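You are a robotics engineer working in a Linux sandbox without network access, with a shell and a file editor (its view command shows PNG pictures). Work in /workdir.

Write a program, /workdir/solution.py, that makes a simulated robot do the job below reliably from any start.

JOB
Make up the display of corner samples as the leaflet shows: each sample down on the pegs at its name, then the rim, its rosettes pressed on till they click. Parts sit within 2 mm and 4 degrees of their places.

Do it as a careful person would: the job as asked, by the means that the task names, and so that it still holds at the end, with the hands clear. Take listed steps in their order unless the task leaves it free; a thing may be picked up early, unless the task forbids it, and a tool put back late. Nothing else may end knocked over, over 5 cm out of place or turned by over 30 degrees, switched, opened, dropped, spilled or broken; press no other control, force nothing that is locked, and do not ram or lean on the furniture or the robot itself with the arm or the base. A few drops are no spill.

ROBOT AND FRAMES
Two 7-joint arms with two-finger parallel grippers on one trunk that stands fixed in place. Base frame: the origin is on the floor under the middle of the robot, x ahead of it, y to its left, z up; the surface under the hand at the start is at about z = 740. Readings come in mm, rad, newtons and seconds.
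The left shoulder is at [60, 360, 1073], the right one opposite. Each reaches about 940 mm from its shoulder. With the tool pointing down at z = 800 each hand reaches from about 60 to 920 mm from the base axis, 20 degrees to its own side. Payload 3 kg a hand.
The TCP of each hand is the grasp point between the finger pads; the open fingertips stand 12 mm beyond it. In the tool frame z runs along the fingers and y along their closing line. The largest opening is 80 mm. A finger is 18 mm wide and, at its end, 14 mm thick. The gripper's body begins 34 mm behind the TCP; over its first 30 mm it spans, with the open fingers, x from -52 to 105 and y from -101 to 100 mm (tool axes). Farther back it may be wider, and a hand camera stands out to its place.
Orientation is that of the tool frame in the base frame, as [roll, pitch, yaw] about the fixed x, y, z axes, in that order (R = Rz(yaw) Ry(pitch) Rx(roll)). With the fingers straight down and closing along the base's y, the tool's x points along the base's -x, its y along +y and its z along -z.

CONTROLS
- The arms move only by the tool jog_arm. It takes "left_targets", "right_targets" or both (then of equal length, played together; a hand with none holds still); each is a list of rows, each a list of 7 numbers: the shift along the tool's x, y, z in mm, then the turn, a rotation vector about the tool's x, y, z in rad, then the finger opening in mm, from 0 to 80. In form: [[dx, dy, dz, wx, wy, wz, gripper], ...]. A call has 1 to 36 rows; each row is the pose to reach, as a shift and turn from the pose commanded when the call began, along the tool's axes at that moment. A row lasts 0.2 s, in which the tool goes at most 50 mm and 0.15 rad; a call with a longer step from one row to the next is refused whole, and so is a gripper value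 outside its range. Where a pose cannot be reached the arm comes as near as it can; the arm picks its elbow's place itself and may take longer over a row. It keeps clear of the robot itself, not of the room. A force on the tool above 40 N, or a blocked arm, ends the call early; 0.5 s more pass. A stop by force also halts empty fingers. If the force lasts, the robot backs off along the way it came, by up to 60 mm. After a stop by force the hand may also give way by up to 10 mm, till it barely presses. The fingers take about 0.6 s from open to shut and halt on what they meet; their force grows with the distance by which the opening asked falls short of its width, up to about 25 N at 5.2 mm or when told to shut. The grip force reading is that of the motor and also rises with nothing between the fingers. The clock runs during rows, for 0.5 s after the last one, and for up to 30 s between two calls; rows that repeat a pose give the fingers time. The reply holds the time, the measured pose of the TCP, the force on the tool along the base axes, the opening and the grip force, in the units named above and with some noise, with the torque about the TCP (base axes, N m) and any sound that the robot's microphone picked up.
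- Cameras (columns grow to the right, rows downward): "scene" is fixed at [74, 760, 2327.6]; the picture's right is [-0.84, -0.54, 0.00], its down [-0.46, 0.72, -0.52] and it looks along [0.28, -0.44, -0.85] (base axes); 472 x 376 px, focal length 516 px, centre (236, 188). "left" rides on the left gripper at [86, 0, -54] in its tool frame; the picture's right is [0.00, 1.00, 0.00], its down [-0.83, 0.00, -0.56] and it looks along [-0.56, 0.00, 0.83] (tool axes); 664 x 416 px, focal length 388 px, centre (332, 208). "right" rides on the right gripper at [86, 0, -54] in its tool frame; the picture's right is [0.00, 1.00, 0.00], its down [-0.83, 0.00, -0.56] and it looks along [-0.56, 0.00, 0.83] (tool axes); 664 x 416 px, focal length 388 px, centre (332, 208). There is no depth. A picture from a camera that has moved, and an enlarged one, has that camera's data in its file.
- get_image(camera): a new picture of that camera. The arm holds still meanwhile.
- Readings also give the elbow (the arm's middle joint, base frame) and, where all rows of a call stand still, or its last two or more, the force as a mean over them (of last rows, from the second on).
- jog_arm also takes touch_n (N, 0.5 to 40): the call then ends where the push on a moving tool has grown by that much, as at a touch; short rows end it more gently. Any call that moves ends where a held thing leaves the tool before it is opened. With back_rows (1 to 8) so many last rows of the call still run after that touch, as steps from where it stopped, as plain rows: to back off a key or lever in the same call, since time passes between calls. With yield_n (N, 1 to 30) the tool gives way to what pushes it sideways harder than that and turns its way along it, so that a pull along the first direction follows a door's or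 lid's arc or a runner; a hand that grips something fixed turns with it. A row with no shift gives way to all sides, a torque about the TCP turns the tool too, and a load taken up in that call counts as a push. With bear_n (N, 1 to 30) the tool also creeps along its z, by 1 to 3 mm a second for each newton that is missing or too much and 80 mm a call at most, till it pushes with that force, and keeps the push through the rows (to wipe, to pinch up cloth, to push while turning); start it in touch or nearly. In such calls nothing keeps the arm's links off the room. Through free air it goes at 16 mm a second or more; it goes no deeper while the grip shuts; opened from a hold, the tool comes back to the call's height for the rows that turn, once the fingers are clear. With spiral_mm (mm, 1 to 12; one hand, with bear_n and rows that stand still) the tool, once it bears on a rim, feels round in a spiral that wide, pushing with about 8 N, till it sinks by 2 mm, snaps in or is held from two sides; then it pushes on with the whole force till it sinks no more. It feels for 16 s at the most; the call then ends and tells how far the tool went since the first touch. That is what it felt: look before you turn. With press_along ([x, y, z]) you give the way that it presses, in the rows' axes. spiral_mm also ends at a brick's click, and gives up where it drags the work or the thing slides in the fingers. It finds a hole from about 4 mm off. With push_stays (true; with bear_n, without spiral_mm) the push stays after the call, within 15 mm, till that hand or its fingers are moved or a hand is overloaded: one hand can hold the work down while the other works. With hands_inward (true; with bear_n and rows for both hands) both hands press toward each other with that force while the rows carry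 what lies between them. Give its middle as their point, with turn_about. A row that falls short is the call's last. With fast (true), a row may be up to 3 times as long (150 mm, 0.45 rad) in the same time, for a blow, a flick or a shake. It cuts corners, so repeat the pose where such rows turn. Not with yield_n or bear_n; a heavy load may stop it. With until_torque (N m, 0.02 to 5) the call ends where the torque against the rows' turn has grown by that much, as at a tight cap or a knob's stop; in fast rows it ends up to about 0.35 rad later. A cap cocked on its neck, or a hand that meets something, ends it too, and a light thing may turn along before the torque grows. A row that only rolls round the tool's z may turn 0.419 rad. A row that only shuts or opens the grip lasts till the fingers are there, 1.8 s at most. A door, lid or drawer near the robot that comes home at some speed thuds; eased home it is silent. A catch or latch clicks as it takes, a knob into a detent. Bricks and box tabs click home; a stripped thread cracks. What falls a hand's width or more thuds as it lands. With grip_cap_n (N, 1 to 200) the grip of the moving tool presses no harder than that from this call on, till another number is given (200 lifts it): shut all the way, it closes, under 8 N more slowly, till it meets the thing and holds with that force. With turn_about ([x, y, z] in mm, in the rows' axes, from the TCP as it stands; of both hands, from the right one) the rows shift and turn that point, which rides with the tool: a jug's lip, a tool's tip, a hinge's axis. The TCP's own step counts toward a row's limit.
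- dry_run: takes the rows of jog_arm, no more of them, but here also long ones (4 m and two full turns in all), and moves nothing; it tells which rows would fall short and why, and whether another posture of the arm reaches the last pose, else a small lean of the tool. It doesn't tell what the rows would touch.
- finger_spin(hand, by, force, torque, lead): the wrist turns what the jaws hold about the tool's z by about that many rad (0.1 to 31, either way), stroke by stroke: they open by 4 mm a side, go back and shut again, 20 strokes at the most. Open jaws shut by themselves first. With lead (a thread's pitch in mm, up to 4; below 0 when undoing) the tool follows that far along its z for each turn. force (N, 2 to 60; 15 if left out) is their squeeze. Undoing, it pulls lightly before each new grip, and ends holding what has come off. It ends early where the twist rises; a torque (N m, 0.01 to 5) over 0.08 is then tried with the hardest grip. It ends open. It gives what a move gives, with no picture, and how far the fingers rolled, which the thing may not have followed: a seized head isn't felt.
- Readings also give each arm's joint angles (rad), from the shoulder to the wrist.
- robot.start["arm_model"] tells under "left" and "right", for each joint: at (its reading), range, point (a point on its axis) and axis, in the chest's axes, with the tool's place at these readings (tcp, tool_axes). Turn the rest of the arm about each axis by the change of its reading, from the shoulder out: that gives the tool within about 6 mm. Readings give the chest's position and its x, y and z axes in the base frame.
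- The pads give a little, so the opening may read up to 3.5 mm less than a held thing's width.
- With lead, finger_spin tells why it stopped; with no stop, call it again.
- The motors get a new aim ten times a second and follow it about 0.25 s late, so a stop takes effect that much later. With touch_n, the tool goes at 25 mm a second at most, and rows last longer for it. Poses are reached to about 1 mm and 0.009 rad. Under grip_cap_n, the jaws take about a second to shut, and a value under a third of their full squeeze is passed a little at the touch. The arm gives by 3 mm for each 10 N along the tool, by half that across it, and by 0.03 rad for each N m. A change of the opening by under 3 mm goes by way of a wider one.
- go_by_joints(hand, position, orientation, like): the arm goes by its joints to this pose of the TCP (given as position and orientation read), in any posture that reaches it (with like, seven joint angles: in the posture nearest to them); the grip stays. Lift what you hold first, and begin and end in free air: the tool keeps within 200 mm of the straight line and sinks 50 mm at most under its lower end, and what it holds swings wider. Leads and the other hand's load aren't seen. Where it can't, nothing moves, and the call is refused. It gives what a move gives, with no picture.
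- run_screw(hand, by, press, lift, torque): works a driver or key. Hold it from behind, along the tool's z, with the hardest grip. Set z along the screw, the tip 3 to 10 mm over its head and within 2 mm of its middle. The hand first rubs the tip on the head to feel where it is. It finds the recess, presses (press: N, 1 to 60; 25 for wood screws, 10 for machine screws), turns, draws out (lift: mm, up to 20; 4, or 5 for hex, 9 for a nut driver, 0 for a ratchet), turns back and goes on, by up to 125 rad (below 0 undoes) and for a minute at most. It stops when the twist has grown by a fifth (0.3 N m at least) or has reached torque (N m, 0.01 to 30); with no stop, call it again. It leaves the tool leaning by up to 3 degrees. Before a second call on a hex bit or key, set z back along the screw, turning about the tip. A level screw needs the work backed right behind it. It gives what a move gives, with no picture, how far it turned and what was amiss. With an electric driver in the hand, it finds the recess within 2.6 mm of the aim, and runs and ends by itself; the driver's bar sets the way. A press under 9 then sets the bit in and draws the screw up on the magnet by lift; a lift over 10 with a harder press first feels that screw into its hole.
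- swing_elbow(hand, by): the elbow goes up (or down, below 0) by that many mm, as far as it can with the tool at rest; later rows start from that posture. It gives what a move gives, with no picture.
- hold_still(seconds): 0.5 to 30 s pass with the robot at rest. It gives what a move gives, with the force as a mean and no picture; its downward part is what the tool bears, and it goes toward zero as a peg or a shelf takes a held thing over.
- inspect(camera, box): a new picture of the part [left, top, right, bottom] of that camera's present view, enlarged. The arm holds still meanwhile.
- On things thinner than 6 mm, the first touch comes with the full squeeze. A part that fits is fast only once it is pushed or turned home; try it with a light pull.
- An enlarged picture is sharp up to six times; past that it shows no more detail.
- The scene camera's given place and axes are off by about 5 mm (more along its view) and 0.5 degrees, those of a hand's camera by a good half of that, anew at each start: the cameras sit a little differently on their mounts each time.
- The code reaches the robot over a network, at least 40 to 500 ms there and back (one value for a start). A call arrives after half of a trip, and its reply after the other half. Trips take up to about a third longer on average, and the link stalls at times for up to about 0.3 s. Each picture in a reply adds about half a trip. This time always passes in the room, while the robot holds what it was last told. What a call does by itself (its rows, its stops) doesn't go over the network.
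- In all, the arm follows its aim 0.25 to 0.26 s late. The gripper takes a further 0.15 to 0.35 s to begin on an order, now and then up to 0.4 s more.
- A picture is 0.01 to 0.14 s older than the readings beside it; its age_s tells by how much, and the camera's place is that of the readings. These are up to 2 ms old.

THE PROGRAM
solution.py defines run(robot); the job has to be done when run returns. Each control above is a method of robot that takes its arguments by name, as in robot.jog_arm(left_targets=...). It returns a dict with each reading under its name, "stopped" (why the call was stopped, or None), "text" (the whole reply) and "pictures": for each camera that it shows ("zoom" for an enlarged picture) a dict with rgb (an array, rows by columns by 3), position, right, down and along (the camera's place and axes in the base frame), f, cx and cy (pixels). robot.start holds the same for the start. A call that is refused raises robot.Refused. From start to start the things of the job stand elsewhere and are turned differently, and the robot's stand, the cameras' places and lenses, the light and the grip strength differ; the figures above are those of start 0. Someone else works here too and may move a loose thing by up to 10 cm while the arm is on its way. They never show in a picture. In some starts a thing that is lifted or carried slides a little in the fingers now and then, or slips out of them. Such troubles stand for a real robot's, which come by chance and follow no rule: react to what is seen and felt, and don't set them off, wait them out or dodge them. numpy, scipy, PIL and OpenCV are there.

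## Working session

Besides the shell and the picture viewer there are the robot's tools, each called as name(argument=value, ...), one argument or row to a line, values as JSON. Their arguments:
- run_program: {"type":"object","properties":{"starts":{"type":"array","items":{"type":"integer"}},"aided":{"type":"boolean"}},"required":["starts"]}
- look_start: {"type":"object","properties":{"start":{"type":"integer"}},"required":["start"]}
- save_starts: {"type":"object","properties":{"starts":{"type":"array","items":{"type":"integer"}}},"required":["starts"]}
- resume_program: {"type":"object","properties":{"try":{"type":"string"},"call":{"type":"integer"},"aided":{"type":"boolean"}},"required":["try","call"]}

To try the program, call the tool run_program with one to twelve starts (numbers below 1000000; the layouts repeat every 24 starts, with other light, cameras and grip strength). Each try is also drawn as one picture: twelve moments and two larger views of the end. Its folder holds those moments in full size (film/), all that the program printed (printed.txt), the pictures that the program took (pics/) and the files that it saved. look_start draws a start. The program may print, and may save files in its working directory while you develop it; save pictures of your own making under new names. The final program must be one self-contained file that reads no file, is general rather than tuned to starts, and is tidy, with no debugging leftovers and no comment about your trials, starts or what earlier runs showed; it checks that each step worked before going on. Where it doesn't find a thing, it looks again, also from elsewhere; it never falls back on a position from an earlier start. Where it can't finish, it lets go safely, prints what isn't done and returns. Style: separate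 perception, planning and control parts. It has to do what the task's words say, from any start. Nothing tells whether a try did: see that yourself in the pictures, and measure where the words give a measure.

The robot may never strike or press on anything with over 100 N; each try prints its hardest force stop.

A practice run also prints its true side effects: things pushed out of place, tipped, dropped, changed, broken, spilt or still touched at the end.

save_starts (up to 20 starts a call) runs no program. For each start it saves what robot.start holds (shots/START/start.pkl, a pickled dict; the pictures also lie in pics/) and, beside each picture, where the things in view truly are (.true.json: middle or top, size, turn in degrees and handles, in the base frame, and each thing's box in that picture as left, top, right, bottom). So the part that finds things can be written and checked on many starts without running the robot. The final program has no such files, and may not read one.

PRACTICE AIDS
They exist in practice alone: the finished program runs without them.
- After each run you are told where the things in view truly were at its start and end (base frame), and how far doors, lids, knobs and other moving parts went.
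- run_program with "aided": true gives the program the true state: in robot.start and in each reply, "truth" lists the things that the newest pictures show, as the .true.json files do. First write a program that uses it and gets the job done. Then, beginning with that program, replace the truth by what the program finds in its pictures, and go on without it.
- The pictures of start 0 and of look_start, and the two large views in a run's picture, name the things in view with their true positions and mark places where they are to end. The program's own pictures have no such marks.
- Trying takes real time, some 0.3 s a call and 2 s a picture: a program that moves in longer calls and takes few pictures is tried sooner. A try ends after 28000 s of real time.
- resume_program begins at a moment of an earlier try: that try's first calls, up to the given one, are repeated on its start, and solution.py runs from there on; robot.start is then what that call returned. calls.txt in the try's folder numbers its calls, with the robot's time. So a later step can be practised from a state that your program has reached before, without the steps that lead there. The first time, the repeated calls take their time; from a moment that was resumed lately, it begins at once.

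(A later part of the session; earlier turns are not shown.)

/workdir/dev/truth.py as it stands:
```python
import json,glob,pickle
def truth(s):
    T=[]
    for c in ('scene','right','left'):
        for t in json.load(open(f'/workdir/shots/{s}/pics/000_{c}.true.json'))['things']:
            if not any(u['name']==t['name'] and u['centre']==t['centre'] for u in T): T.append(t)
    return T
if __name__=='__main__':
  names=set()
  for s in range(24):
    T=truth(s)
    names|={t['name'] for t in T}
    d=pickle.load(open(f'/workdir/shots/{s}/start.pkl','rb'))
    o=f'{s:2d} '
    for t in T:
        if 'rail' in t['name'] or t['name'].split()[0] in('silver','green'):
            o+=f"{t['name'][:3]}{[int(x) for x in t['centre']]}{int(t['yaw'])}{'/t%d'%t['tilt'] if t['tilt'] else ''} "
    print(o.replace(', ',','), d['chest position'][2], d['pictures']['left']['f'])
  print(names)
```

```bash
cd /workdir; cat > dev/t2.py <<'E'
from truth import *
import numpy as np
for s in range(24):
    T=truth(s); o=f'{s:2d} '
    for t in T:
        if 'sample' in t['name'] and (abs(t['yaw']-135)>7 or t['tilt'] or t['centre'][2]<759):
            o+=f"{t['name'][:6]}{[int(x) for x in t['centre']]}{int(t['yaw'])} t{t['tilt']} {t['foot_top_z']}; "
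    print(o, len(T))
print({t['name']:t['size'] for t in truth(0)})
E
cd dev; python3 t2.py; cd ..
python3 - <<'E'
import pickle, numpy as np, cv2
from PIL import Image
def load(s): return pickle.load(open(f'/workdir/shots/{s}/start.pkl','rb'))
ims=[]
for s in range(8,24):
    d=load(s)['pictures']; im=d['scene']['rgb'].copy(); cv2.putText(im,str(s),(5,30),0,1,(255,255,0),2); ims.append(im)
Image.fromarray(np.vstack([np.hstack(ims[i*4:i*4+4]) for i in range(4)])).save('view/scenes.png')
for s in range(24):
    d=load(s); print(s,d['left_position'],d['right_position'],d['left_orientation'],d['right_orientation'],d['pictures']['scene']['position'])
E
```

```text
 0  16
 1  16
 2  16
 3  16
 4 white [925, -291, 750]3 t0 [740.0, 760.0];  16
 5 white [926, -408, 750]-36 t0 [740.0, 760.0];  16
 6 silver[435, 195, 750]111 t0 [740.0, 760.0];  16
 7  16
 8  16
 9  16
10  16
11  16
12  16
13  16
14  16
15  16
16  16
17  16
18  16
19 green [453, -248, 751]127 t10 [732.0, 770.0];  16
20  16
21  16
22  16
23  16
{'gold corner sample': [85.0, 85.0, 20.0], 'black corner sample': [85.0, 85.0, 18.0], 'red corner sample': [85.0, 85.0, 20.0], 'white corner sample': [85.0, 85.0, 20.0], 'green corner sample': [85.0, 85.0, 18.0], 'brown corner sample': [85.0, 85.0, 20.0], 'blue corner sample': [85.0, 85.0, 20.0], 'silver corner sample': [85.0, 85.0, 20.0], 'orange corner sample': [85.0, 85.0, 18.0], 'purple corner sample': [85.0, 85.0, 20.0], 'beige corner sample': [85.0, 85.0, 18.0], 'pink corner sample': [85.0, 85.0, 20.0], 'short rim rail': [304.0, 22.0, 14.0], 'long rim rail': [364.0, 22.0, 14.0]}
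0 [521.1, 243.1, 1068.1] [532.0, -192.7, 1060.3] [-3.141, 0.0, 3.141] [3.141, 0.0, -3.142] [  74.   760.  2327.6]
1 [556.7, 266.8, 1037.1] [508.8, -213.8, 1000.6] [3.141, 0.0, -3.141] [-3.142, 0.0, -3.14] [ 382.7  -65.8 1913.4]
2 [524.5, 402.9, 1014.0] [506.0, -154.1, 1008.6] [-3.141, 0.0, -3.142] [-3.141, 0.0, -3.142] [ 164.  -275.8 2259.4]
3 [513.1, 219.5, 1052.0] [499.7, -191.3, 1071.7] [3.142, 0.0, -3.142] [3.142, 0.0, -3.141] [ 267.4 -188.  1878.6]
4 [486.3, 275.8, 1017.5] [619.7, -177.0, 988.0] [-3.141, 0.0, 3.141] [3.141, 0.0, -3.141] [ 187.   931.  1149.9]
5 [585.4, 165.4, 1073.8] [636.9, -241.7, 1037.2] [3.142, 0.0, -3.141] [-3.141, 0.0, -3.142] [ 375.1 -212.3 1888.6]
6 [624.6, 282.7, 1069.4] [595.9, -309.1, 1085.3] [3.141, 0.0, 3.141] [-3.142, 0.0, -3.141] [  78.9  782.4 1192.1]
7 [637.1, 209.5, 1047.6] [259.5, -594.5, 1098.5] [3.141, 0.0, -3.142] [3.141, 0.0, 3.141] [ 359.3 -145.4 1928.9]
8 [594.8, 253.3, 980.6] [588.4, -182.4, 1054.6] [3.142, 0.0, -3.142] [3.142, 0.0, 3.142] [  69.1  660.3 2065.4]
9 [544.6, 271.3, 1078.9] [502.5, -149.7, 1030.6] [3.142, 0.0, -3.141] [3.141, 0.0, 3.142] [ 373.4  -85.3 1916.9]
10 [518.2, 193.5, 1070.5] [611.0, -292.0, 1057.5] [-3.141, 0.0, -3.141] [-3.141, 0.0, -3.141] [-185.8  812.6 2190.4]
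11 [505.1, 246.5, 1005.4] [542.5, -186.1, 1050.6] [3.141, 0.0, 3.141] [-3.141, 0.0, 3.141] [ 185.8 -199.1 2204.4]
12 [550.5, 140.3, 1024.1] [640.8, -236.9, 1071.4] [3.141, 0.0, -3.142] [3.142, 0.0, -3.142] [ 220.9 -336.6 2198.6]
13 [531.6, 221.9, 1066.9] [548.3, -206.6, 1069.0] [3.141, 0.0, -3.142] [3.141, 0.0, 3.142] [ 303.7 -308.9 1904.7]
14 [588.3, 206.4, 1072.1] [573.8, -241.3, 1012.2] [-3.141, 0.0, 3.141] [-3.142, 0.0, 3.142] [ 396.8 -284.2 1901.5]
15 [547.1, 246.3, 1053.2] [484.0, -235.7, 988.3] [3.142, 0.0, -3.141] [-3.141, 0.0, -3.141] [ 214.8  888.9 1310. ]
16 [550.7, 205.1, 1065.0] [558.1, -327.3, 1043.2] [3.141, 0.0, 3.141] [3.141, 0.0, -3.141] [ 356.1 -363.7 1939.6]
17 [523.7, 401.1, 984.7] [584.4, -129.3, 1088.9] [-3.142, 0.0, 3.142] [-3.142, 0.0, 3.141] [ 136.6 -203.2 2216. ]
18 [544.0, 143.4, 1019.0] [542.0, -244.5, 1088.0] [3.141, 0.0, -3.142] [-3.141, 0.0, -3.141] [ 214.6 -414.2 2226. ]
19 [471.6, 276.1, 1013.9] [506.3, -109.9, 1025.2] [-3.142, 0.0, -3.141] [-3.142, 0.0, -3.142] [ 284.1 -158.1 1992.7]
20 [611.3, 316.5, 1080.2] [537.1, -172.9, 1034.9] [-3.141, 0.0, 3.141] [-3.142, 0.0, 3.142] [ 257.4 -334.3 2187. ]
21 [573.4, 360.9, 1052.6] [492.3, -217.0, 1006.6] [3.141, 0.0, 3.142] [-3.141, 0.0, 3.141] [ 416.3 -357.2 1882.7]
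22 [452.4, 291.5, 1063.5] [648.0, -169.5, 1031.8] [3.142, 0.0, -3.142] [3.141, 0.0, 3.142] [ 213.8 -324.5 2173. ]
23 [477.8, 295.5, 987.8] [542.3, -137.8, 1025.4] [-3.142, 0.0, -3.142] [3.142, 0.0, -3.141] [ 241.  1015.6 1209.3]
```

View /workdir/view/scenes.png

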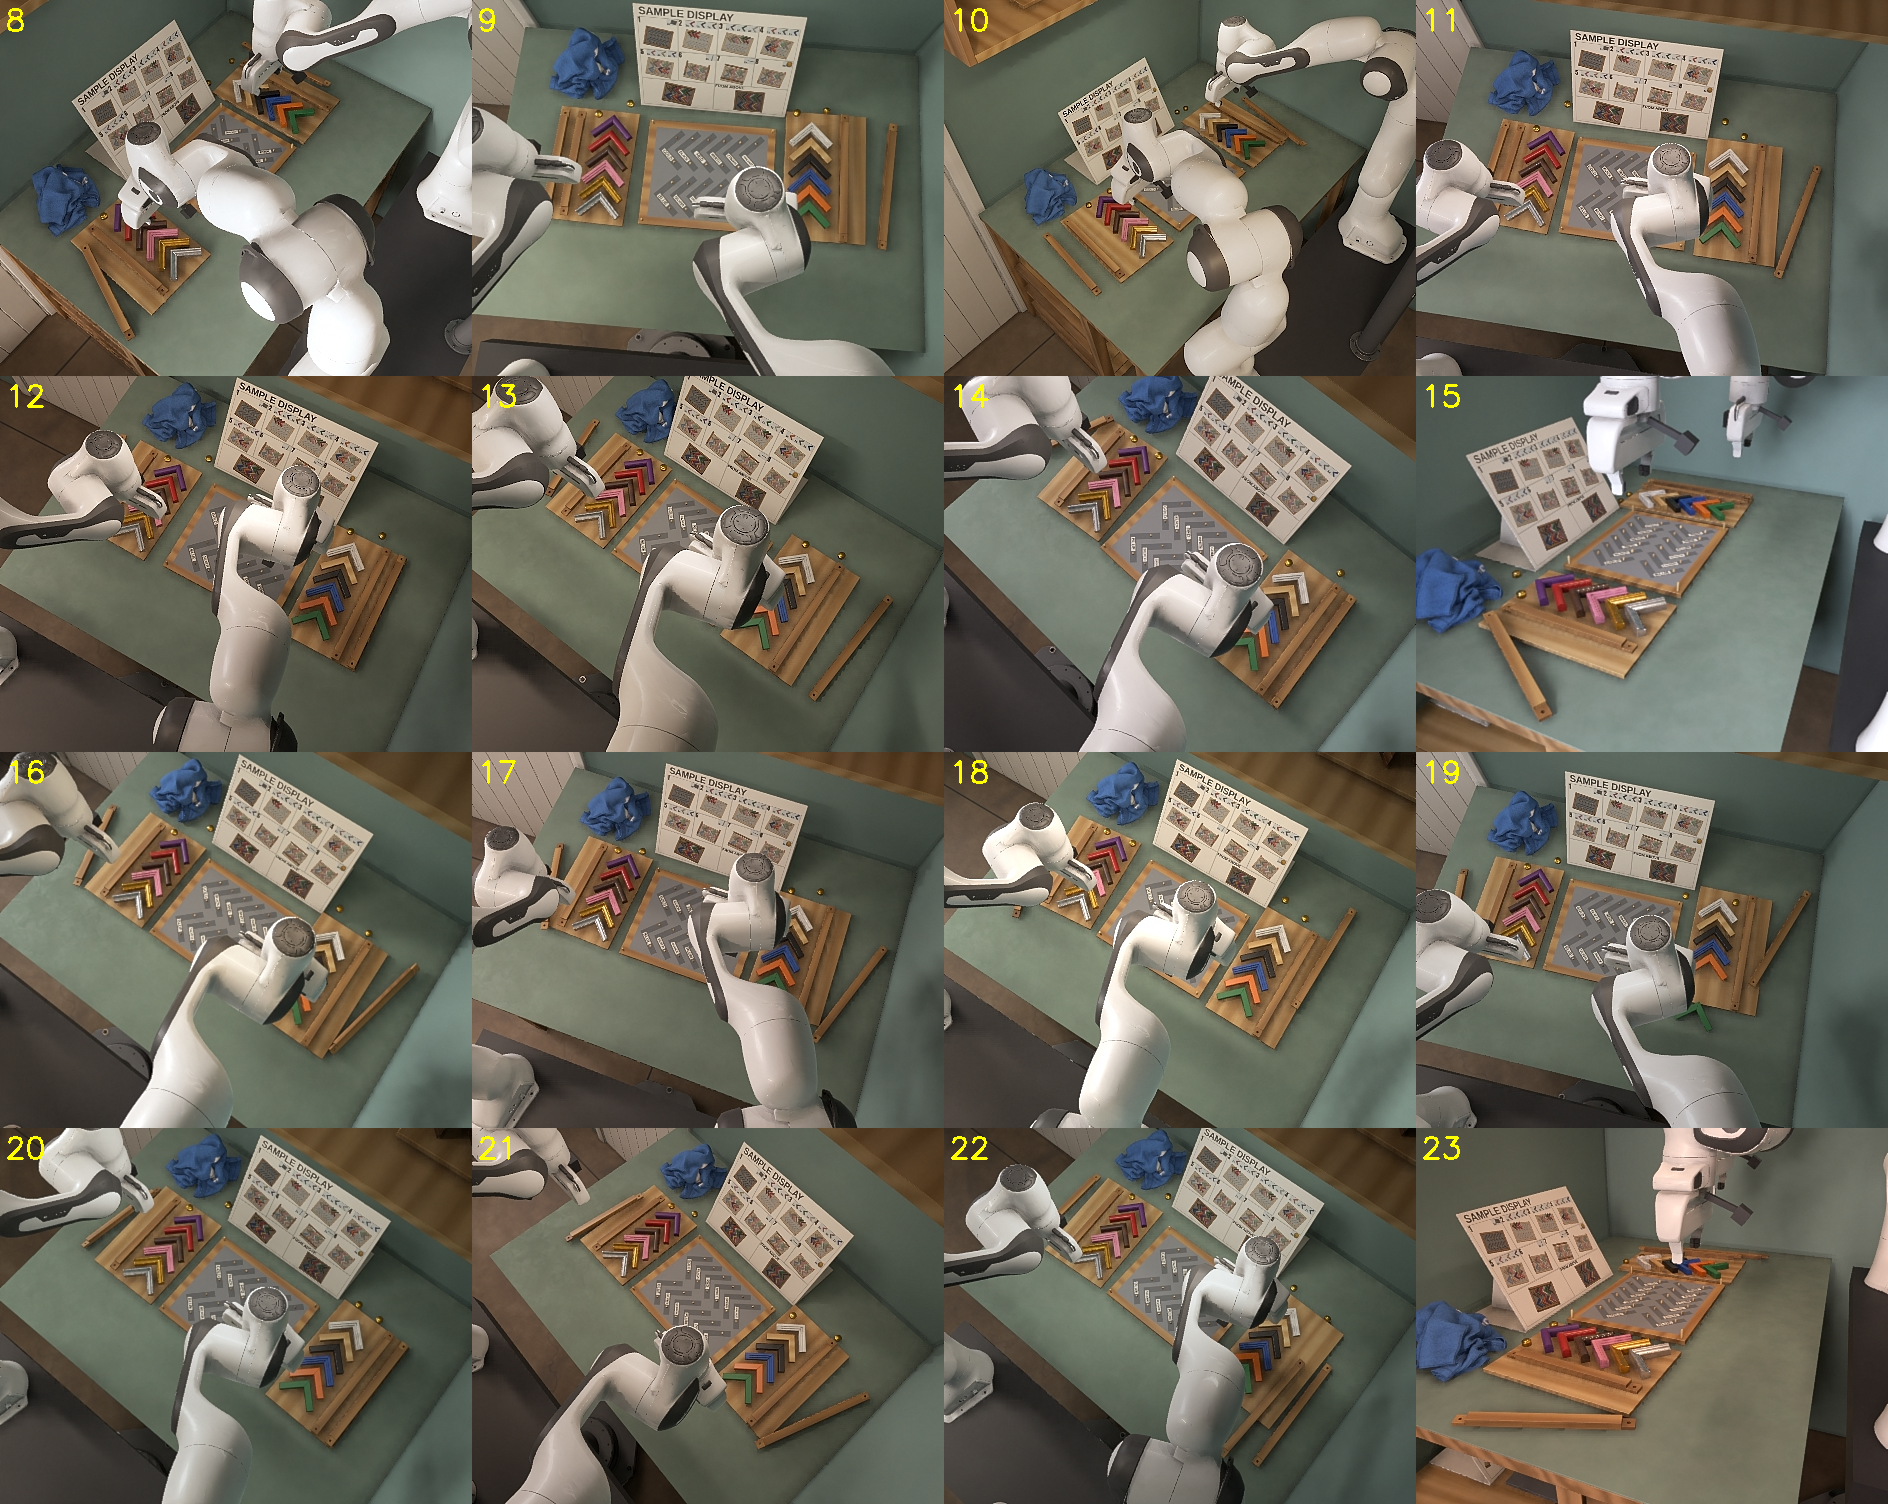

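```bash
cd /workdir; cat > dev/base.py <<'E'
import numpy as np, cv2, pickle
from scipy.spatial.transform import Rotation as Rot
def Rz(a): return Rot.from_euler('z',a).as_matrix()
def Ry(a): return Rot.from_euler('y',a).as_matrix()
def Rx(a): return Rot.from_euler('x',a).as_matrix()
DOWN=np.diag([-1.,1,-1])
rad=np.radians
class Bot:
    def __init__(s,robot):
        s.r=robot; s.st=robot.start; s.grip={h:float(np.clip(s.st[h+'_finger_gap'],0,80)) for h in('left','right')}; s.log=[]
    def pose(s,h): return np.array(s.st[h+'_position'],float), Rot.from_euler('xyz',s.st[h+'_orientation']).as_matrix()
    def rows(s,h,p1,R1,g,step=45,turn=.14,hold=1):
        p,R=s.pose(h); d=R.T@(np.array(p1,float)-p); w=Rot.from_matrix(R.T@R1).as_rotvec()
        n=max(1,int(np.ceil(max(np.linalg.norm(d)/step,np.linalg.norm(w)/turn))))
        return [[*(d*k/n),*(w*k/n),g] for k in list(range(1,n+1))+[n]*hold]
    def go(s,h,p1,R1=None,g=None,step=45,hold=1,**kw):
        if R1 is None: R1=s.pose(h)[1]
        if g is not None: s.grip[h]=g
        while True:
            rows=s.rows(h,p1,R1,s.grip[h],step,hold=hold)
            r=s.r.jog_arm(**{h+'_targets':[[float(x) for x in q] for q in rows[:36]]},**kw); s.st=r
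            if len(rows)<=36 or r['stopped']: return r
    def show(s,h,tag=''):
        r=s.st; print(tag,'t',r['time_s'],r[h+'_position'],r[h+'_orientation'],'F',r[h+'_contact_force'],'T',r[h+'_ft_torque'],'gap',r[h+'_finger_gap'],r[h+'_gripper_force'],'stop',r['stopped'])
    def pic(s,c,tag=''):
        p=s.r.get_image(camera=c)['pictures'][c]; s.log.append((tag,c,p,{k:v for k,v in s.st.items() if k not in('pictures','text')})); return p
    def zoom(s,c,box,tag=''):
        p=s.r.inspect(camera=c,box=[int(b) for b in box])['pictures']['zoom']; s.log.append((tag,c,p,{k:v for k,v in s.st.items() if k not in('pictures','text')})); return p
    def save(s): pickle.dump(s.log,open('log.pkl','wb'))
E
cat > dev/e1.py <<'E'
def run(robot):
    b=Bot(robot)
    r=b.go('left',[480,330,1050],DOWN); print(r['text']); print(list(r.keys()), list(r['pictures']))
    r=b.go('right',[640,-70,1000],Ry(rad(-45))@DOWN); print(r['text'])
    p=b.pic('right')
    for box in ([130,0,330,130],[330,0,530,130],[130,100,330,230],[330,100,530,230],[130,200,330,330],[330,200,530,330]):
        z=b.zoom('right',box)
    print({k:(v.shape if k=='rgb' else v) for k,v in z.items()})
    b.save()
E
cat dev/base.py dev/e1.py > solution.py
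```

```text
(no output)
```

run_program(
  starts=[0],
  aided=true,
)

```text
start 0: the program ran to its end; ended at 5 s after 9 calls; force stops 0; side effects: none; picture: runs/004_start0/film.png
truly, at the start (base frame, mm): gold corner sample middle [566.0, 212.0, 761.0], turned 137.0 degrees; black corner sample middle [679.0, -346.0, 760.0], turned 135.0 degrees; red corner sample middle [702.0, 216.0, 761.0], turned 137.0 degrees; white corner sample middle [770.0, -346.0, 761.0], turned 135.0 degrees; green corner sample middle [543.0, -346.0, 760.0], turned 135.0 degrees; brown corner sample middle [656.0, 215.0, 761.0], turned 137.0 degrees; blue corner sample middle [634.0, -346.0, 761.0], turned 135.0 degrees; silver corner sample middle [520.0, 210.0, 761.0], turned 137.0 degrees; orange corner sample middle [588.0, -346.0, 760.0], turned 135.0 degrees; purple corner sample middle [747.0, 218.0, 761.0], turned 137.0 degrees; beige corner sample middle [725.0, -346.0, 760.0], turned 135.0 degrees; pink corner sample middle [611.0, 213.0, 761.0], turned 137.0 degrees; short rim rail middle [654.0, 310.0, 758.0], turned 2.0 degrees; long rim rail middle [680.0, -441.0, 758.0], turned 0.0 degrees; short rim rail middle [653.0, 358.0, 758.0], turned 2.0 degrees; long rim rail middle [680.0, -489.0, 758.0], turned 0.0 degrees
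truly, at the end (base frame, mm): gold corner sample middle [566.0, 212.0, 761.0], turned 137.0 degrees; red corner sample middle [702.0, 216.0, 761.0], turned 137.0 degrees; white corner sample middle [770.0, -346.0, 761.0], turned 135.0 degrees; green corner sample middle [543.0, -346.0, 760.0], turned 135.0 degrees; brown corner sample middle [656.0, 215.0, 761.0], turned 137.0 degrees; silver corner sample middle [520.0, 210.0, 761.0], turned 137.0 degrees; purple corner sample middle [747.0, 218.0, 761.0], turned 137.0 degrees; beige corner sample middle [725.0, -346.0, 760.0], turned 135.0 degrees; pink corner sample middle [611.0, 213.0, 761.0], turned 137.0 degrees; short rim rail middle [654.0, 310.0, 758.0], turned 2.0 degrees; long rim rail middle [680.0, -441.0, 758.0], turned 0.0 degrees; short rim rail middle [653.0, 358.0, 758.0], turned 2.0 degrees; long rim rail middle [680.0, -489.0, 758.0], turned 0.0 degrees; brass rosette middle [806.0, 267.0, 758.0], turned 92.0 degrees; brass rosette middle [863.0, 192.0, 747.0], turned 5.0 degrees; brass rosette middle [921.0, -331.0, 747.0], turned -158.0 degrees
time_s: 1.4
left_position: [479.8, 330.5, 1049.9]
left_orientation: [-3.141, 0.0, -3.14]
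left_contact_force: [-0.4, 1.4, 0.1]
left_ft_torque: [0.05, 0.01, 0.02]
left_finger_gap: 80.0
left_gripper_force: 0.2
left_joint angles: [0.086, -0.36, -0.014, 2.51, -0.005, 0.991, 0.075]
left_elbow: [28.0, 365.1, 1398.3]
right_position: [532.0, -192.6, 1060.3]
right_orientation: [3.141, 0.0, -3.14]
right_contact_force: [0.1, 0.8, 0.0]
right_ft_torque: [0.04, 0.0, 0.04]
right_finger_gap: 80.0
right_gripper_force: 0.1
right_joint angles: [0.248, -0.127, 0.091, 2.244, 0.014, 1.023, 0.33]
right_elbow: [97.7, -343.7, 1396.2]
left joints allow a turn about the tool's z of: [4.538, -2.094]
chest position: [-0.1, 0.1, 1072.9]
chest axes: [[1.0, 0.0001, 0.0], [-0.0001, 1.0, 0.0], [0.0, 0.0, 1.0]]
['stopped', 'text', 'time_s', 'left_position', 'left_orientation', 'left_contact_force', 'left_ft_torque', 'left_finger_gap', 'left_gripper_force', 'left_joint angles', 'left_elbow', 'right_position', 'right_orientation', 'right_contact_force', 'right_ft_torque', 'right_finger_gap', 'right_gripper_force', 'right_joint angles', 'right_elbow', "left joints allow a turn about the tool's z of", 'chest position', 'chest axes', 'truth', 'pictures'] []
time_s: 3.5
left_position: [480.0, 330.1, 1050.0]
left_orientation: [-3.141, 0.0, -3.14]
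left_contact_force: [0.2, 0.2, 0.0]
left_ft_torque: [-0.01, 0.0, 0.01]
left_finger_gap: 80.0
left_gripper_force: 0.0
left_joint angles: [0.086, -0.358, -0.014, 2.508, -0.005, 0.991, 0.077]
left_elbow: [27.3, 366.1, 1396.9]
right_position: [640.0, -71.0, 999.4]
right_orientation: [3.138, 0.787, 3.136]
right_contact_force: [-0.3, -0.2, 0.3]
right_ft_torque: [0.05, 0.01, 0.0]
right_finger_gap: 80.0
right_gripper_force: 0.1
right_joint angles: [0.382, 0.23, 0.051, 2.114, -1.395, 0.314, 1.695]
right_elbow: [199.0, -299.2, 1360.2]
right joints allow a turn about the tool's z of: [0.349, -5.236]
chest position: [-0.1, 0.0, 1072.9]
chest axes: [[1.0, 0.0001, 0.0001], [-0.0001, 1.0, 0.0001], [-0.0001, -0.0001, 1.0]]
{'position': array([540.9, -70.3, 977. ]), 'right': array([0.0027, 1.    , 0.0013]), 'down': array([ 0.1875, -0.0018,  0.9823]), 'along': array([ 0.9823, -0.0024, -0.1875]), 'f': 1242.3, 'cx': 18.4, 'cy': 25.6, 'age_s': 0.106, 'rgb': (416, 664, 3)}
```

```bash
cd /workdir; ls runs/004_start0 runs/004_start0/pics; cat runs/004_start0/calls.txt | cut -c1-200
cat > dev/mos.py <<'E'
import sys,pickle,numpy as np,cv2
from PIL import Image
def mosaic(ims,cols,scale=1.0):
    ims=[cv2.resize(i,None,fx=scale,fy=scale,interpolation=cv2.INTER_AREA if scale<1 else cv2.INTER_CUBIC) if scale!=1 else i for i in ims]
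    ims=[np.dstack([i]*3) if i.ndim==2 else i for i in ims]
    H=max(i.shape[0] for i in ims);W=max(i.shape[1] for i in ims)
    rows=(len(ims)+cols-1)//cols
    out=np.zeros((rows*H,cols*W,3),np.uint8)
    for k,i in enumerate(ims): out[k//cols*H:k//cols*H+i.shape[0],k%cols*W:k%cols*W+i.shape[1]]=i
    return out
if __name__=='__main__':
    L=pickle.load(open(sys.argv[1]+'/log.pkl','rb')); cols=int(sys.argv[2]); sc=float(sys.argv[3])
    idx=eval(sys.argv[4]) if len(sys.argv)>4 else range(len(L))
    ims=[]
    for i in idx:
        im=L[i][2]['rgb'][::-1,::-1].copy(); cv2.putText(im,f'{i} {L[i][0]}',(4,20),0,.7,(255,255,0),2); ims.append(im)
    Image.fromarray(mosaic(ims,cols,sc)).save('/workdir/view/m.png')
E
python3 dev/mos.py runs/004_start0 2 1 "[0,6,5,4,3,2,1]"
```

```text
runs/004_start0:
calls.txt
film
film.png
log.pkl
pics
printed.txt
solution.py

runs/004_start0/pics:
000_left.json
000_left.png
000_right.json
000_right.png
000_scene.json
000_scene.png
003_right.json
003_right.png
004_zoom.json
004_zoom.png
005_zoom.json
005_zoom.png
006_zoom.json
006_zoom.png
007_zoom.json
007_zoom.png
008_zoom.json
008_zoom.png
009_zoom.json
009_zoom.png
1 1.4 s jog_arm
2 3.5 s jog_arm
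3 3.7 s get_image
4 3.9 s inspect
5 4.2 s inspect
6 4.4 s inspect
7 4.7 s inspect
8 4.9 s inspect
9 5.2 s inspect
```

View /workdir/view/m.png

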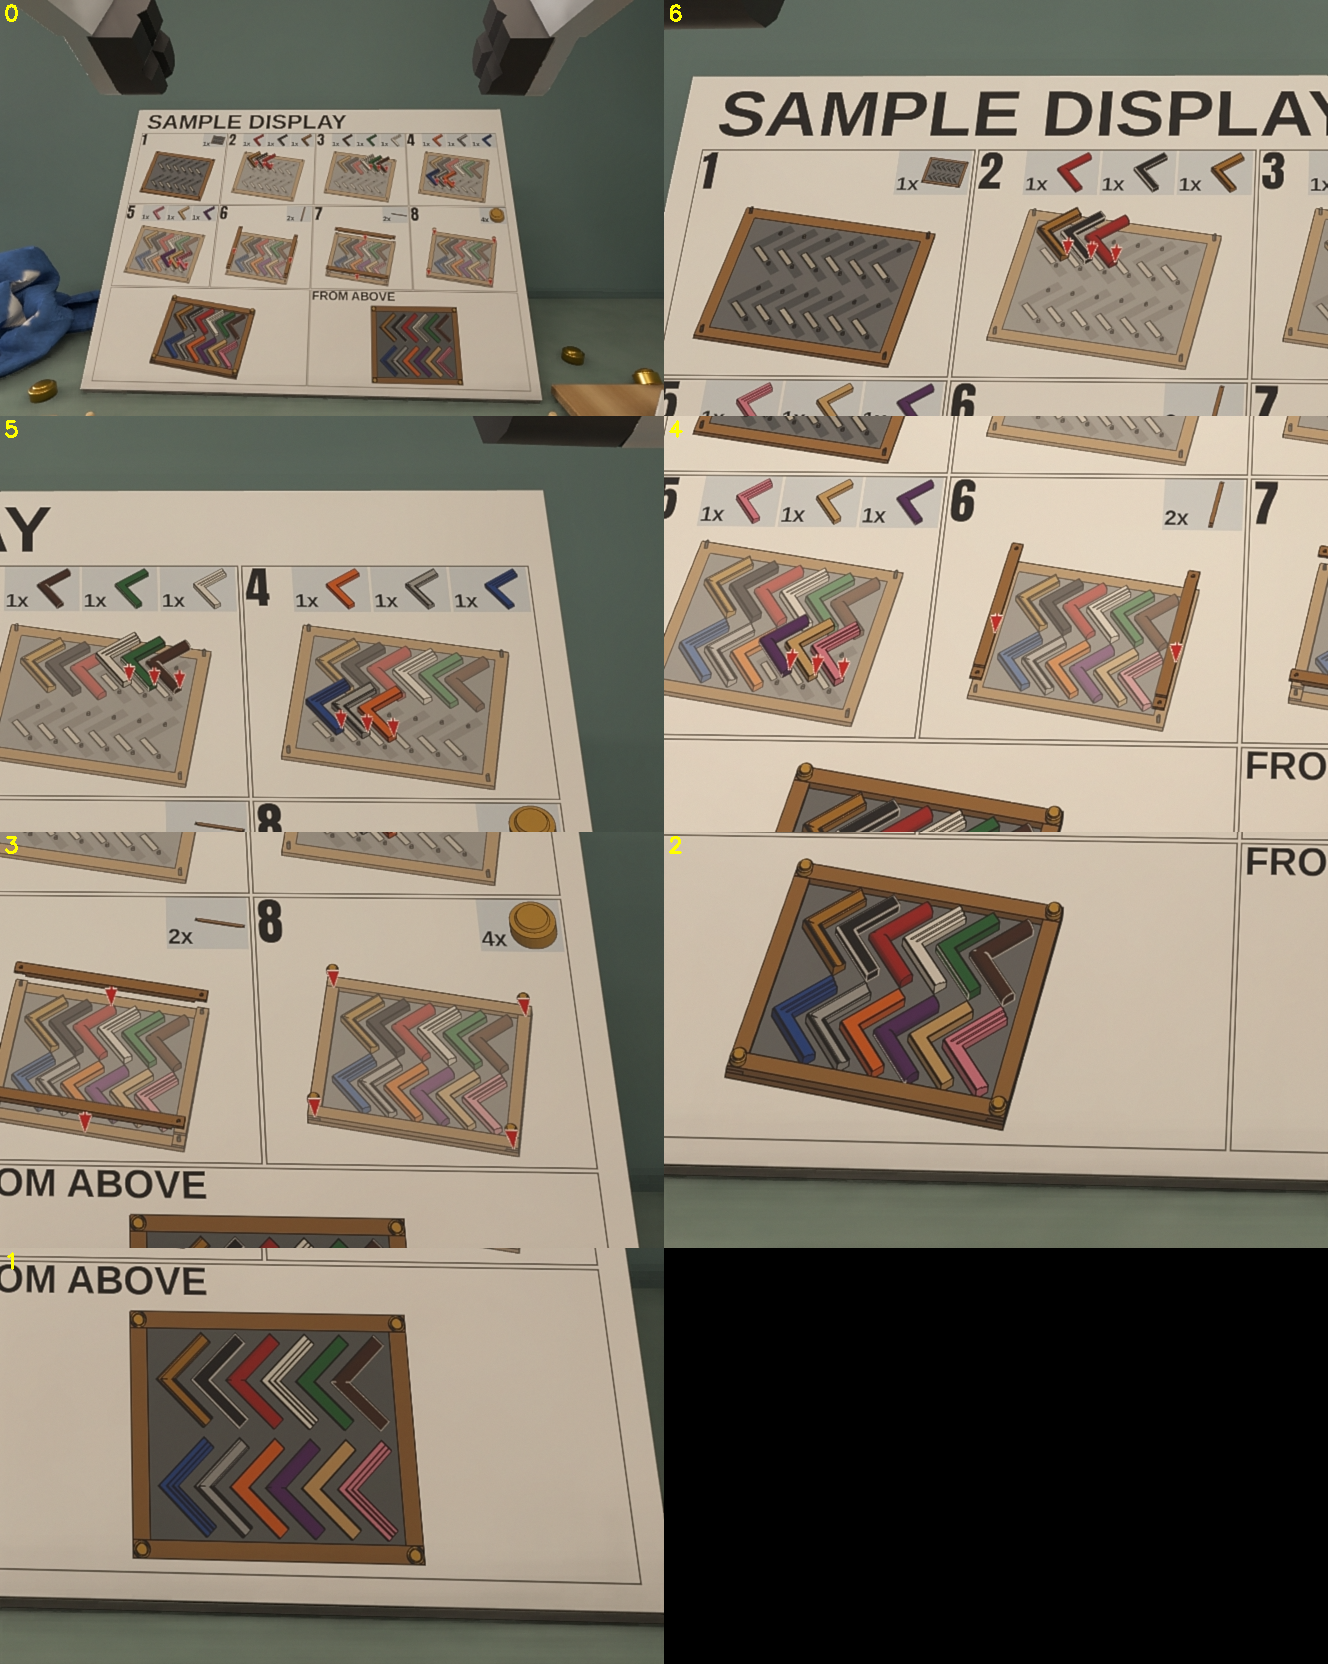

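```bash
cd /workdir; cat >> dev/base.py <<'E'
CAM=np.array([86.,0,-54]); ALONG=np.array([-.5613,0,.8276])
def look_pose(target,dist,yaw=0,pitch=0):
    R=Rz(yaw)@Ry(pitch)@DOWN
    return np.array(target,float)-R@(CAM+ALONG*dist),R
def proj(p,X):
    d=np.asarray(X,float)-p['position']; z=d@p['along']
    return np.stack([p['cx']+p['f']*(d@p['right'])/z,p['cy']+p['f']*(d@p['down'])/z],-1)
def zoom_at(b,h,p,X,w=110,tag=''):
    u,v=proj(p,X); hh=w*416/664
    u=np.clip(u,w/2,664-w/2); v=np.clip(v,hh/2,416-hh/2)
    return b.zoom(h,[u-w/2,v-hh/2,u+w/2,v+hh/2],tag)
E
cat > dev/e2.py <<'E'
def run(robot):
    b=Bot(robot)
    b.go('left',[450,380,1050],DOWN)
    h='right'
    def view(h,t,d,yaw=0,pitch=0,tag=''):
        r=b.go(h,*look_pose(t,d,rad(yaw),rad(pitch)),hold=3); b.show(h,tag); return b.pic(h,tag)
    p=view(h,[680,-70,750],380,0,15,'board')
    p=view(h,[590,-200,750],200,0,0,'corner')
    zoom_at(b,h,p,[540,-240,760],110,'post'); zoom_at(b,h,p,[585,-190,755],110,'peg')
    p=view(h,[560,-230,750],220,0,-30,'corner low')
    zoom_at(b,h,p,[540,-240,760],110,'post'); zoom_at(b,h,p,[585,-190,755],110,'peg')
    p=view(h,[530,-420,750],220,0,-25,'rail low')
    zoom_at(b,h,p,[515,-465,760],200,'rail'); zoom_at(b,h,p,[520,-346,755],260,'green')
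    p=view(h,[880,-340,750],220,0,-15,'ros')
    zoom_at(b,h,p,[921,-331,747],110,'ros'); zoom_at(b,h,p,[850,-465,755],200,'rail')
    print([t for t in robot.get_image(camera=h)['truth'] if 'ros' in t['name']])
    b.go(h,[500,-330,1000],DOWN)
    h='left'
    p=view(h,[520,290,750],220,0,-25,'rail low')
    zoom_at(b,h,p,[515,335,760],200,'rail'); zoom_at(b,h,p,[500,210,755],260,'silver')
    p=view(h,[680,210,750],280,0,15,'tray')
    b.save()
E
cat dev/base.py dev/e2.py > solution.py
```

```text
(no output)
```

run_program(
  starts=[0],
  aided=true,
)

```text
start 0: the program ran to its end; ended at 28 s after 27 calls; force stops 0; side effects: none; picture: runs/005_start0/film.png
truly, at the start (base frame, mm): gold corner sample middle [566.0, 212.0, 761.0], turned 137.0 degrees; black corner sample middle [679.0, -346.0, 760.0], turned 135.0 degrees; red corner sample middle [702.0, 216.0, 761.0], turned 137.0 degrees; white corner sample middle [770.0, -346.0, 761.0], turned 135.0 degrees; green corner sample middle [543.0, -346.0, 760.0], turned 135.0 degrees; brown corner sample middle [656.0, 215.0, 761.0], turned 137.0 degrees; blue corner sample middle [634.0, -346.0, 761.0], turned 135.0 degrees; silver corner sample middle [520.0, 210.0, 761.0], turned 137.0 degrees; orange corner sample middle [588.0, -346.0, 760.0], turned 135.0 degrees; purple corner sample middle [747.0, 218.0, 761.0], turned 137.0 degrees; beige corner sample middle [725.0, -346.0, 760.0], turned 135.0 degrees; pink corner sample middle [611.0, 213.0, 761.0], turned 137.0 degrees; short rim rail middle [654.0, 310.0, 758.0], turned 2.0 degrees; long rim rail middle [680.0, -441.0, 758.0], turned 0.0 degrees; short rim rail middle [653.0, 358.0, 758.0], turned 2.0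 degrees; long rim rail middle [680.0, -489.0, 758.0], turned 0.0 degrees
truly, at the end (base frame, mm): gold corner sample middle [566.0, 212.0, 761.0], turned 137.0 degrees; black corner sample middle [679.0, -346.0, 760.0], turned 135.0 degrees; red corner sample middle [702.0, 216.0, 761.0], turned 137.0 degrees; white corner sample middle [770.0, -346.0, 761.0], turned 135.0 degrees; green corner sample middle [543.0, -346.0, 760.0], turned 135.0 degrees; brown corner sample middle [656.0, 215.0, 761.0], turned 137.0 degrees; blue corner sample middle [634.0, -346.0, 761.0], turned 135.0 degrees; silver corner sample middle [520.0, 210.0, 761.0], turned 137.0 degrees; orange corner sample middle [588.0, -346.0, 760.0], turned 135.0 degrees; purple corner sample middle [747.0, 218.0, 761.0], turned 137.0 degrees; beige corner sample middle [725.0, -346.0, 760.0], turned 135.0 degrees; pink corner sample middle [611.0, 213.0, 761.0], turned 137.0 degrees; short rim rail middle [654.0, 310.0, 758.0], turned 2.0 degrees; long rim rail middle [680.0, -441.0, 758.0], turned 0.0 degrees; short rim rail middle [653.0, 358.0, 758.0], turned 2.0 degrees; long rim rail middle [680.0, -489.0, 758.0], turned 0.0 degrees
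board t 3.7 [624.0, -70.8, 1034.7] [3.14, -0.264, 3.14] F [-0.2, -0.1, 0.4] T [-0.02, -0.01, 0.0] gap 80.0 0.1 stop None
corner t 6.2 [565.0, -201.0, 861.7] [-3.14, 0.0, 3.141] F [1.7, -0.7, 0.7] T [0.0, -0.03, -0.03] gap 80.0 0.2 stop None
corner low t 9.7 [463.4, -228.7, 842.3] [-3.142, 0.529, -3.142] F [-0.8, -0.1, -1.3] T [0.02, 0.02, 0.01] gap 80.0 0.1 stop None
rail low t 12.8 [440.9, -421.2, 849.0] [-3.14, 0.438, 3.142] F [0.5, -0.2, 0.2] T [0.01, 0.02, 0.04] gap 80.0 0.1 stop None
ros t 17.8 [811.3, -338.5, 861.8] [3.138, 0.26, 3.14] F [-0.5, 0.4, 0.8] T [0.0, 0.01, 0.04] gap 80.0 0.0 stop None
[]
rail low t 24.9 [431.5, 289.4, 850.8] [3.138, 0.436, -3.138] F [0.3, -0.8, 0.2] T [-0.01, -0.01, 0.01] gap 80.0 0.0 stop None
tray t 28.1 [657.8, 208.9, 940.8] [3.14, -0.26, 3.138] F [-0.3, -1.5, -0.6] T [0.0, 0.0, -0.01] gap 80.0 0.0 stop None
```

```bash
cd /workdir; python3 dev/mos.py runs/005_start0 3 1 "[0,1,2,3,5,6,8,9,10,11,12,14,15,16]"
```

```text
(no output)
```

View /workdir/view/m.png

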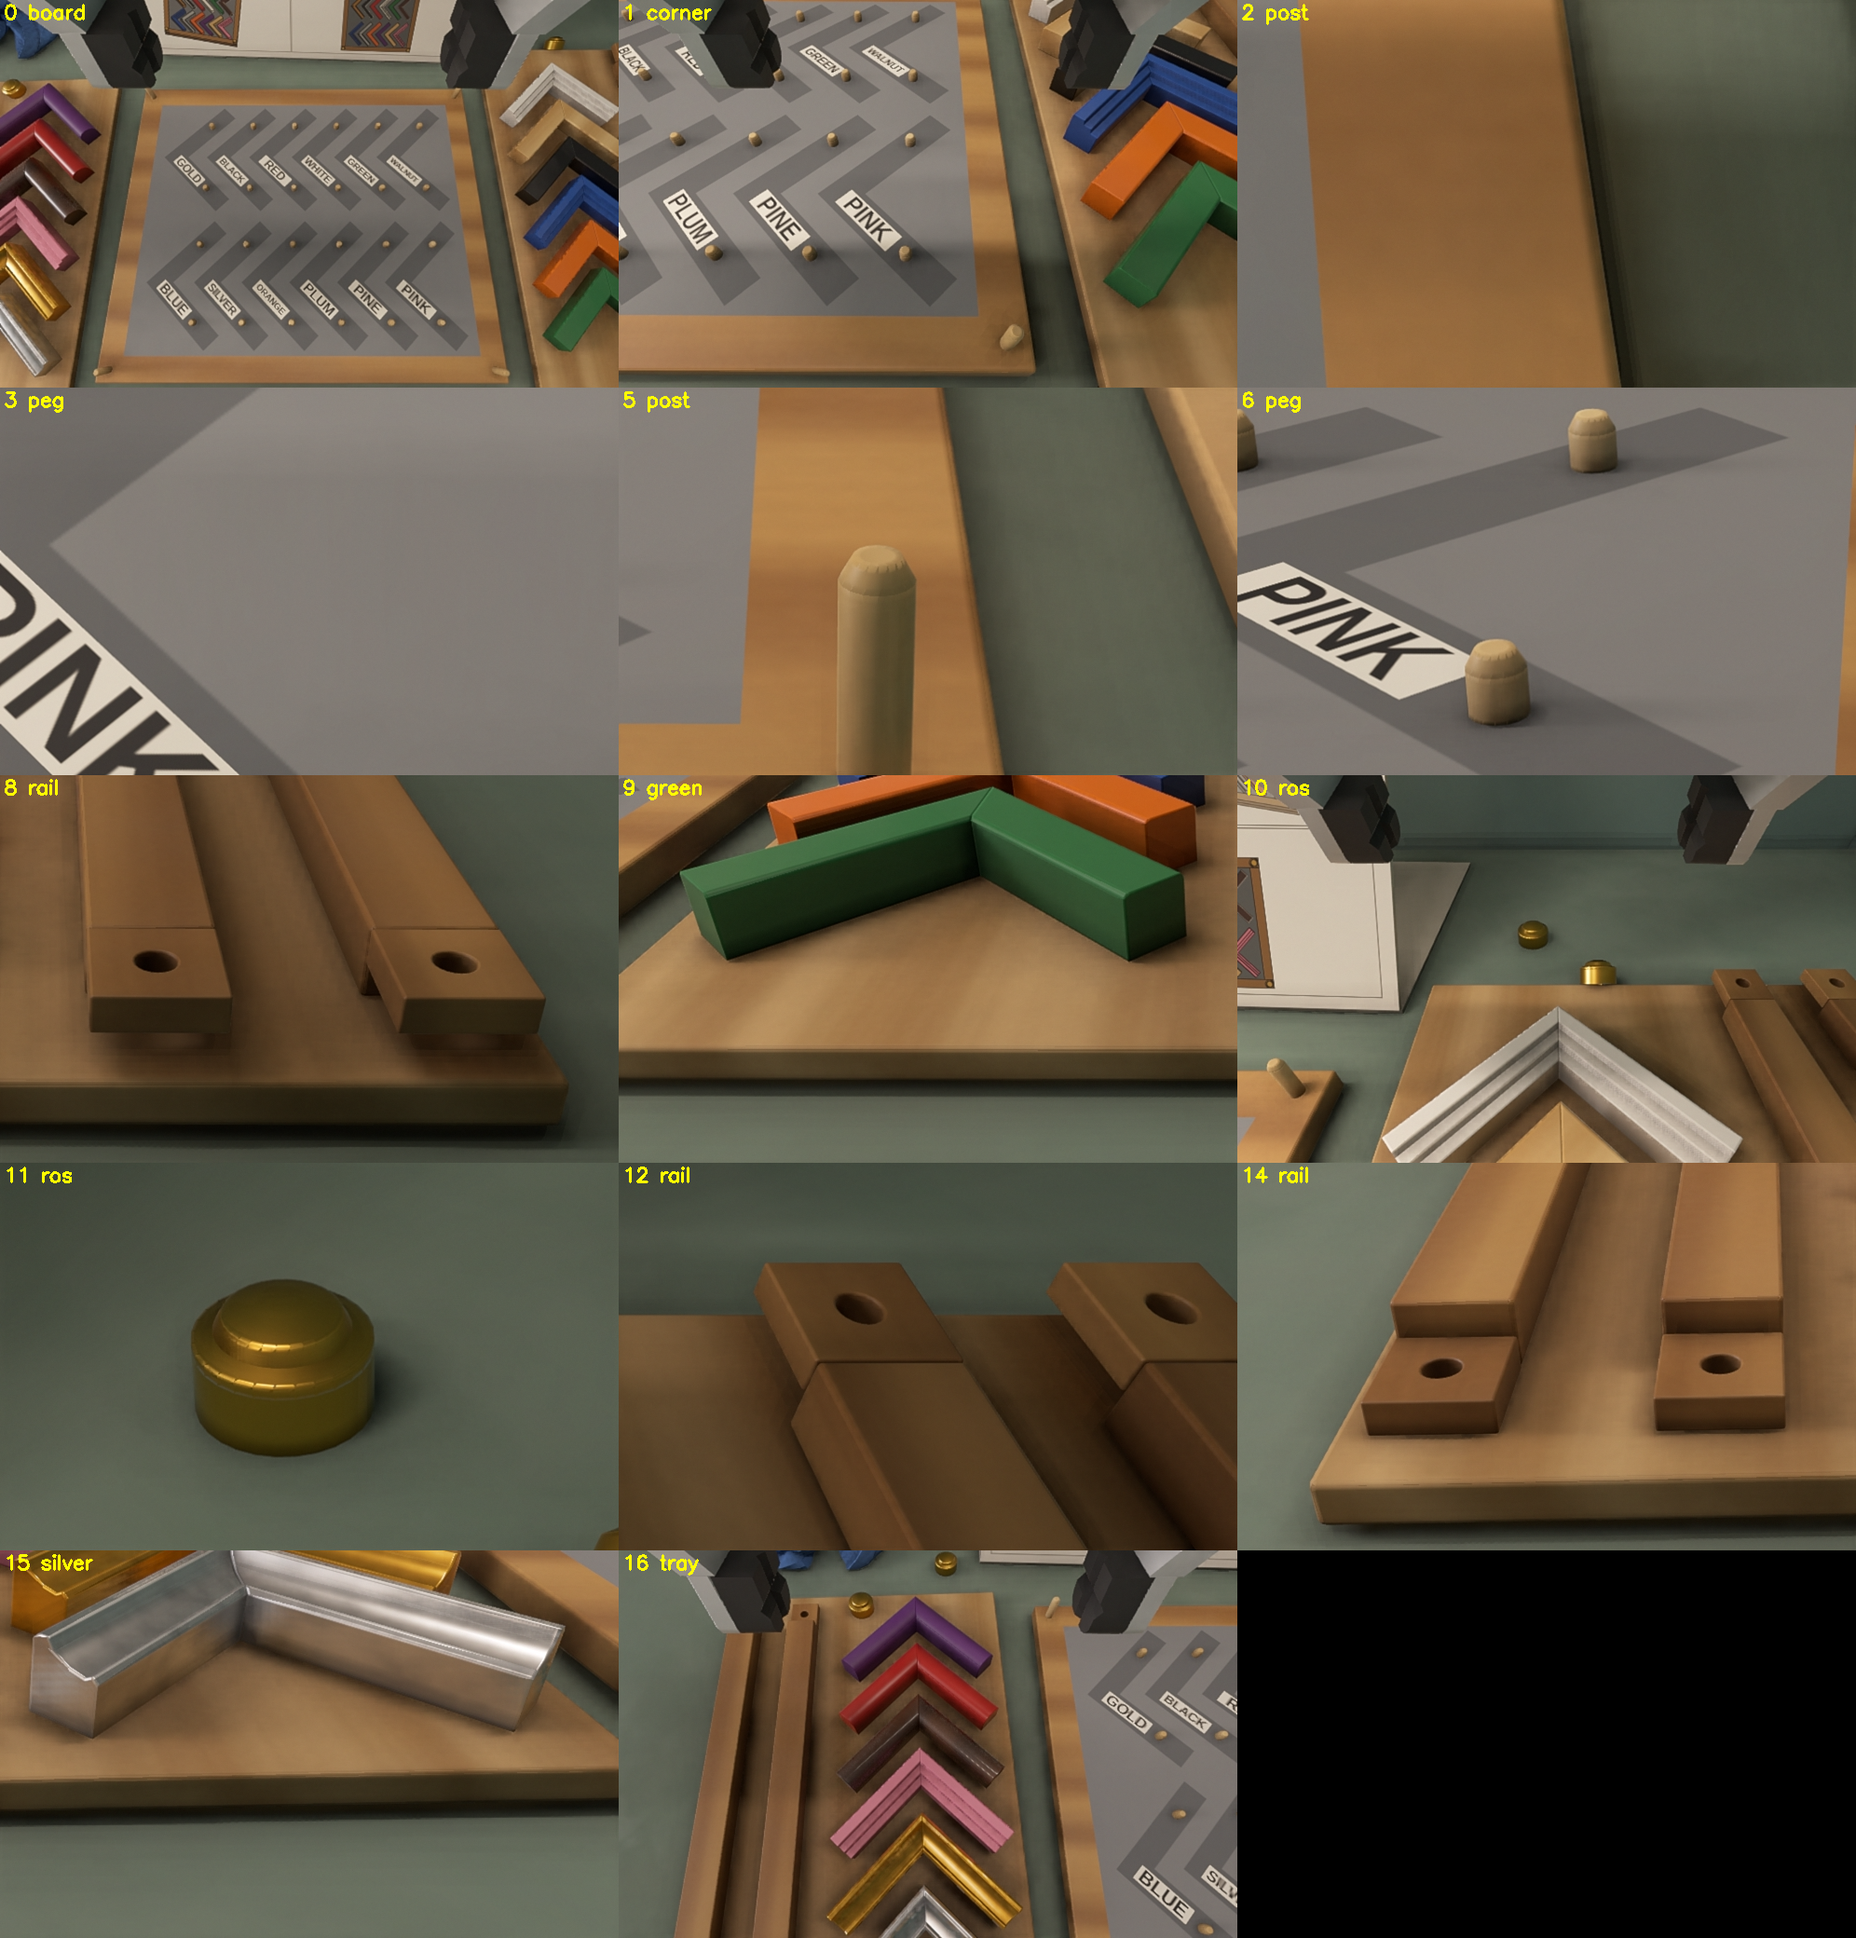

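```bash
cd /workdir; cat > dev/e3.py <<'E'
def run(robot):
    b=Bot(robot)
    def view(h,t,d,yaw=0,pitch=0,tag=''):
        r=b.go(h,*look_pose(t,d,rad(yaw),rad(pitch)),hold=3); b.show(h,tag); print(r[h+'_joint angles'],r[h+'_elbow']); return b.pic(h,tag)
    b.go('left',[450,380,1050],DOWN)
    h='right'
    for t,d,y,pt in [([660,-70,750],380,0,10),([640,-120,750],230,0,0),([640,-120,750],230,45,0),([640,-120,750],230,90,0),([640,-120,750],300,135,0),([640,-120,750],230,-45,0),([600,-120,750],230,-90,0)]:
        p=view(h,t,d,y,pt,'board')
    for t,d,y,pt in [([580,-346,750],230,0,20),([700,-346,750],230,0,20),([660,-380,750],280,90,10),([620,-346,750],200,45,0),([720,-346,750],200,45,0),([660,-380,750],280,-60,0)]:
        p=view(h,t,d,y,pt,'tray')
    b.go(h,[450,-400,1050],DOWN)
    h='left'
    for t,d,y,pt in [([660,-50,750],380,0,10),([640,0,750],230,0,0),([640,0,750],230,-45,0),([640,0,750],230,-90,0),([640,0,750],300,-135,0),([640,0,750],230,45,0),([600,30,750],230,90,0)]:
        p=view(h,t,d,y,pt,'board')
    for t,d,y,pt in [([560,212,750],230,0,20),([690,212,750],230,0,20),([640,240,750],280,-90,10),([600,212,750],200,-45,0),([700,212,750],200,-45,0),([640,240,750],280,60,0)]:
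        p=view(h,t,d,y,pt,'tray')
    b.save()
E
cat dev/base.py dev/e3.py > solution.py
```

```text
(no output)
```

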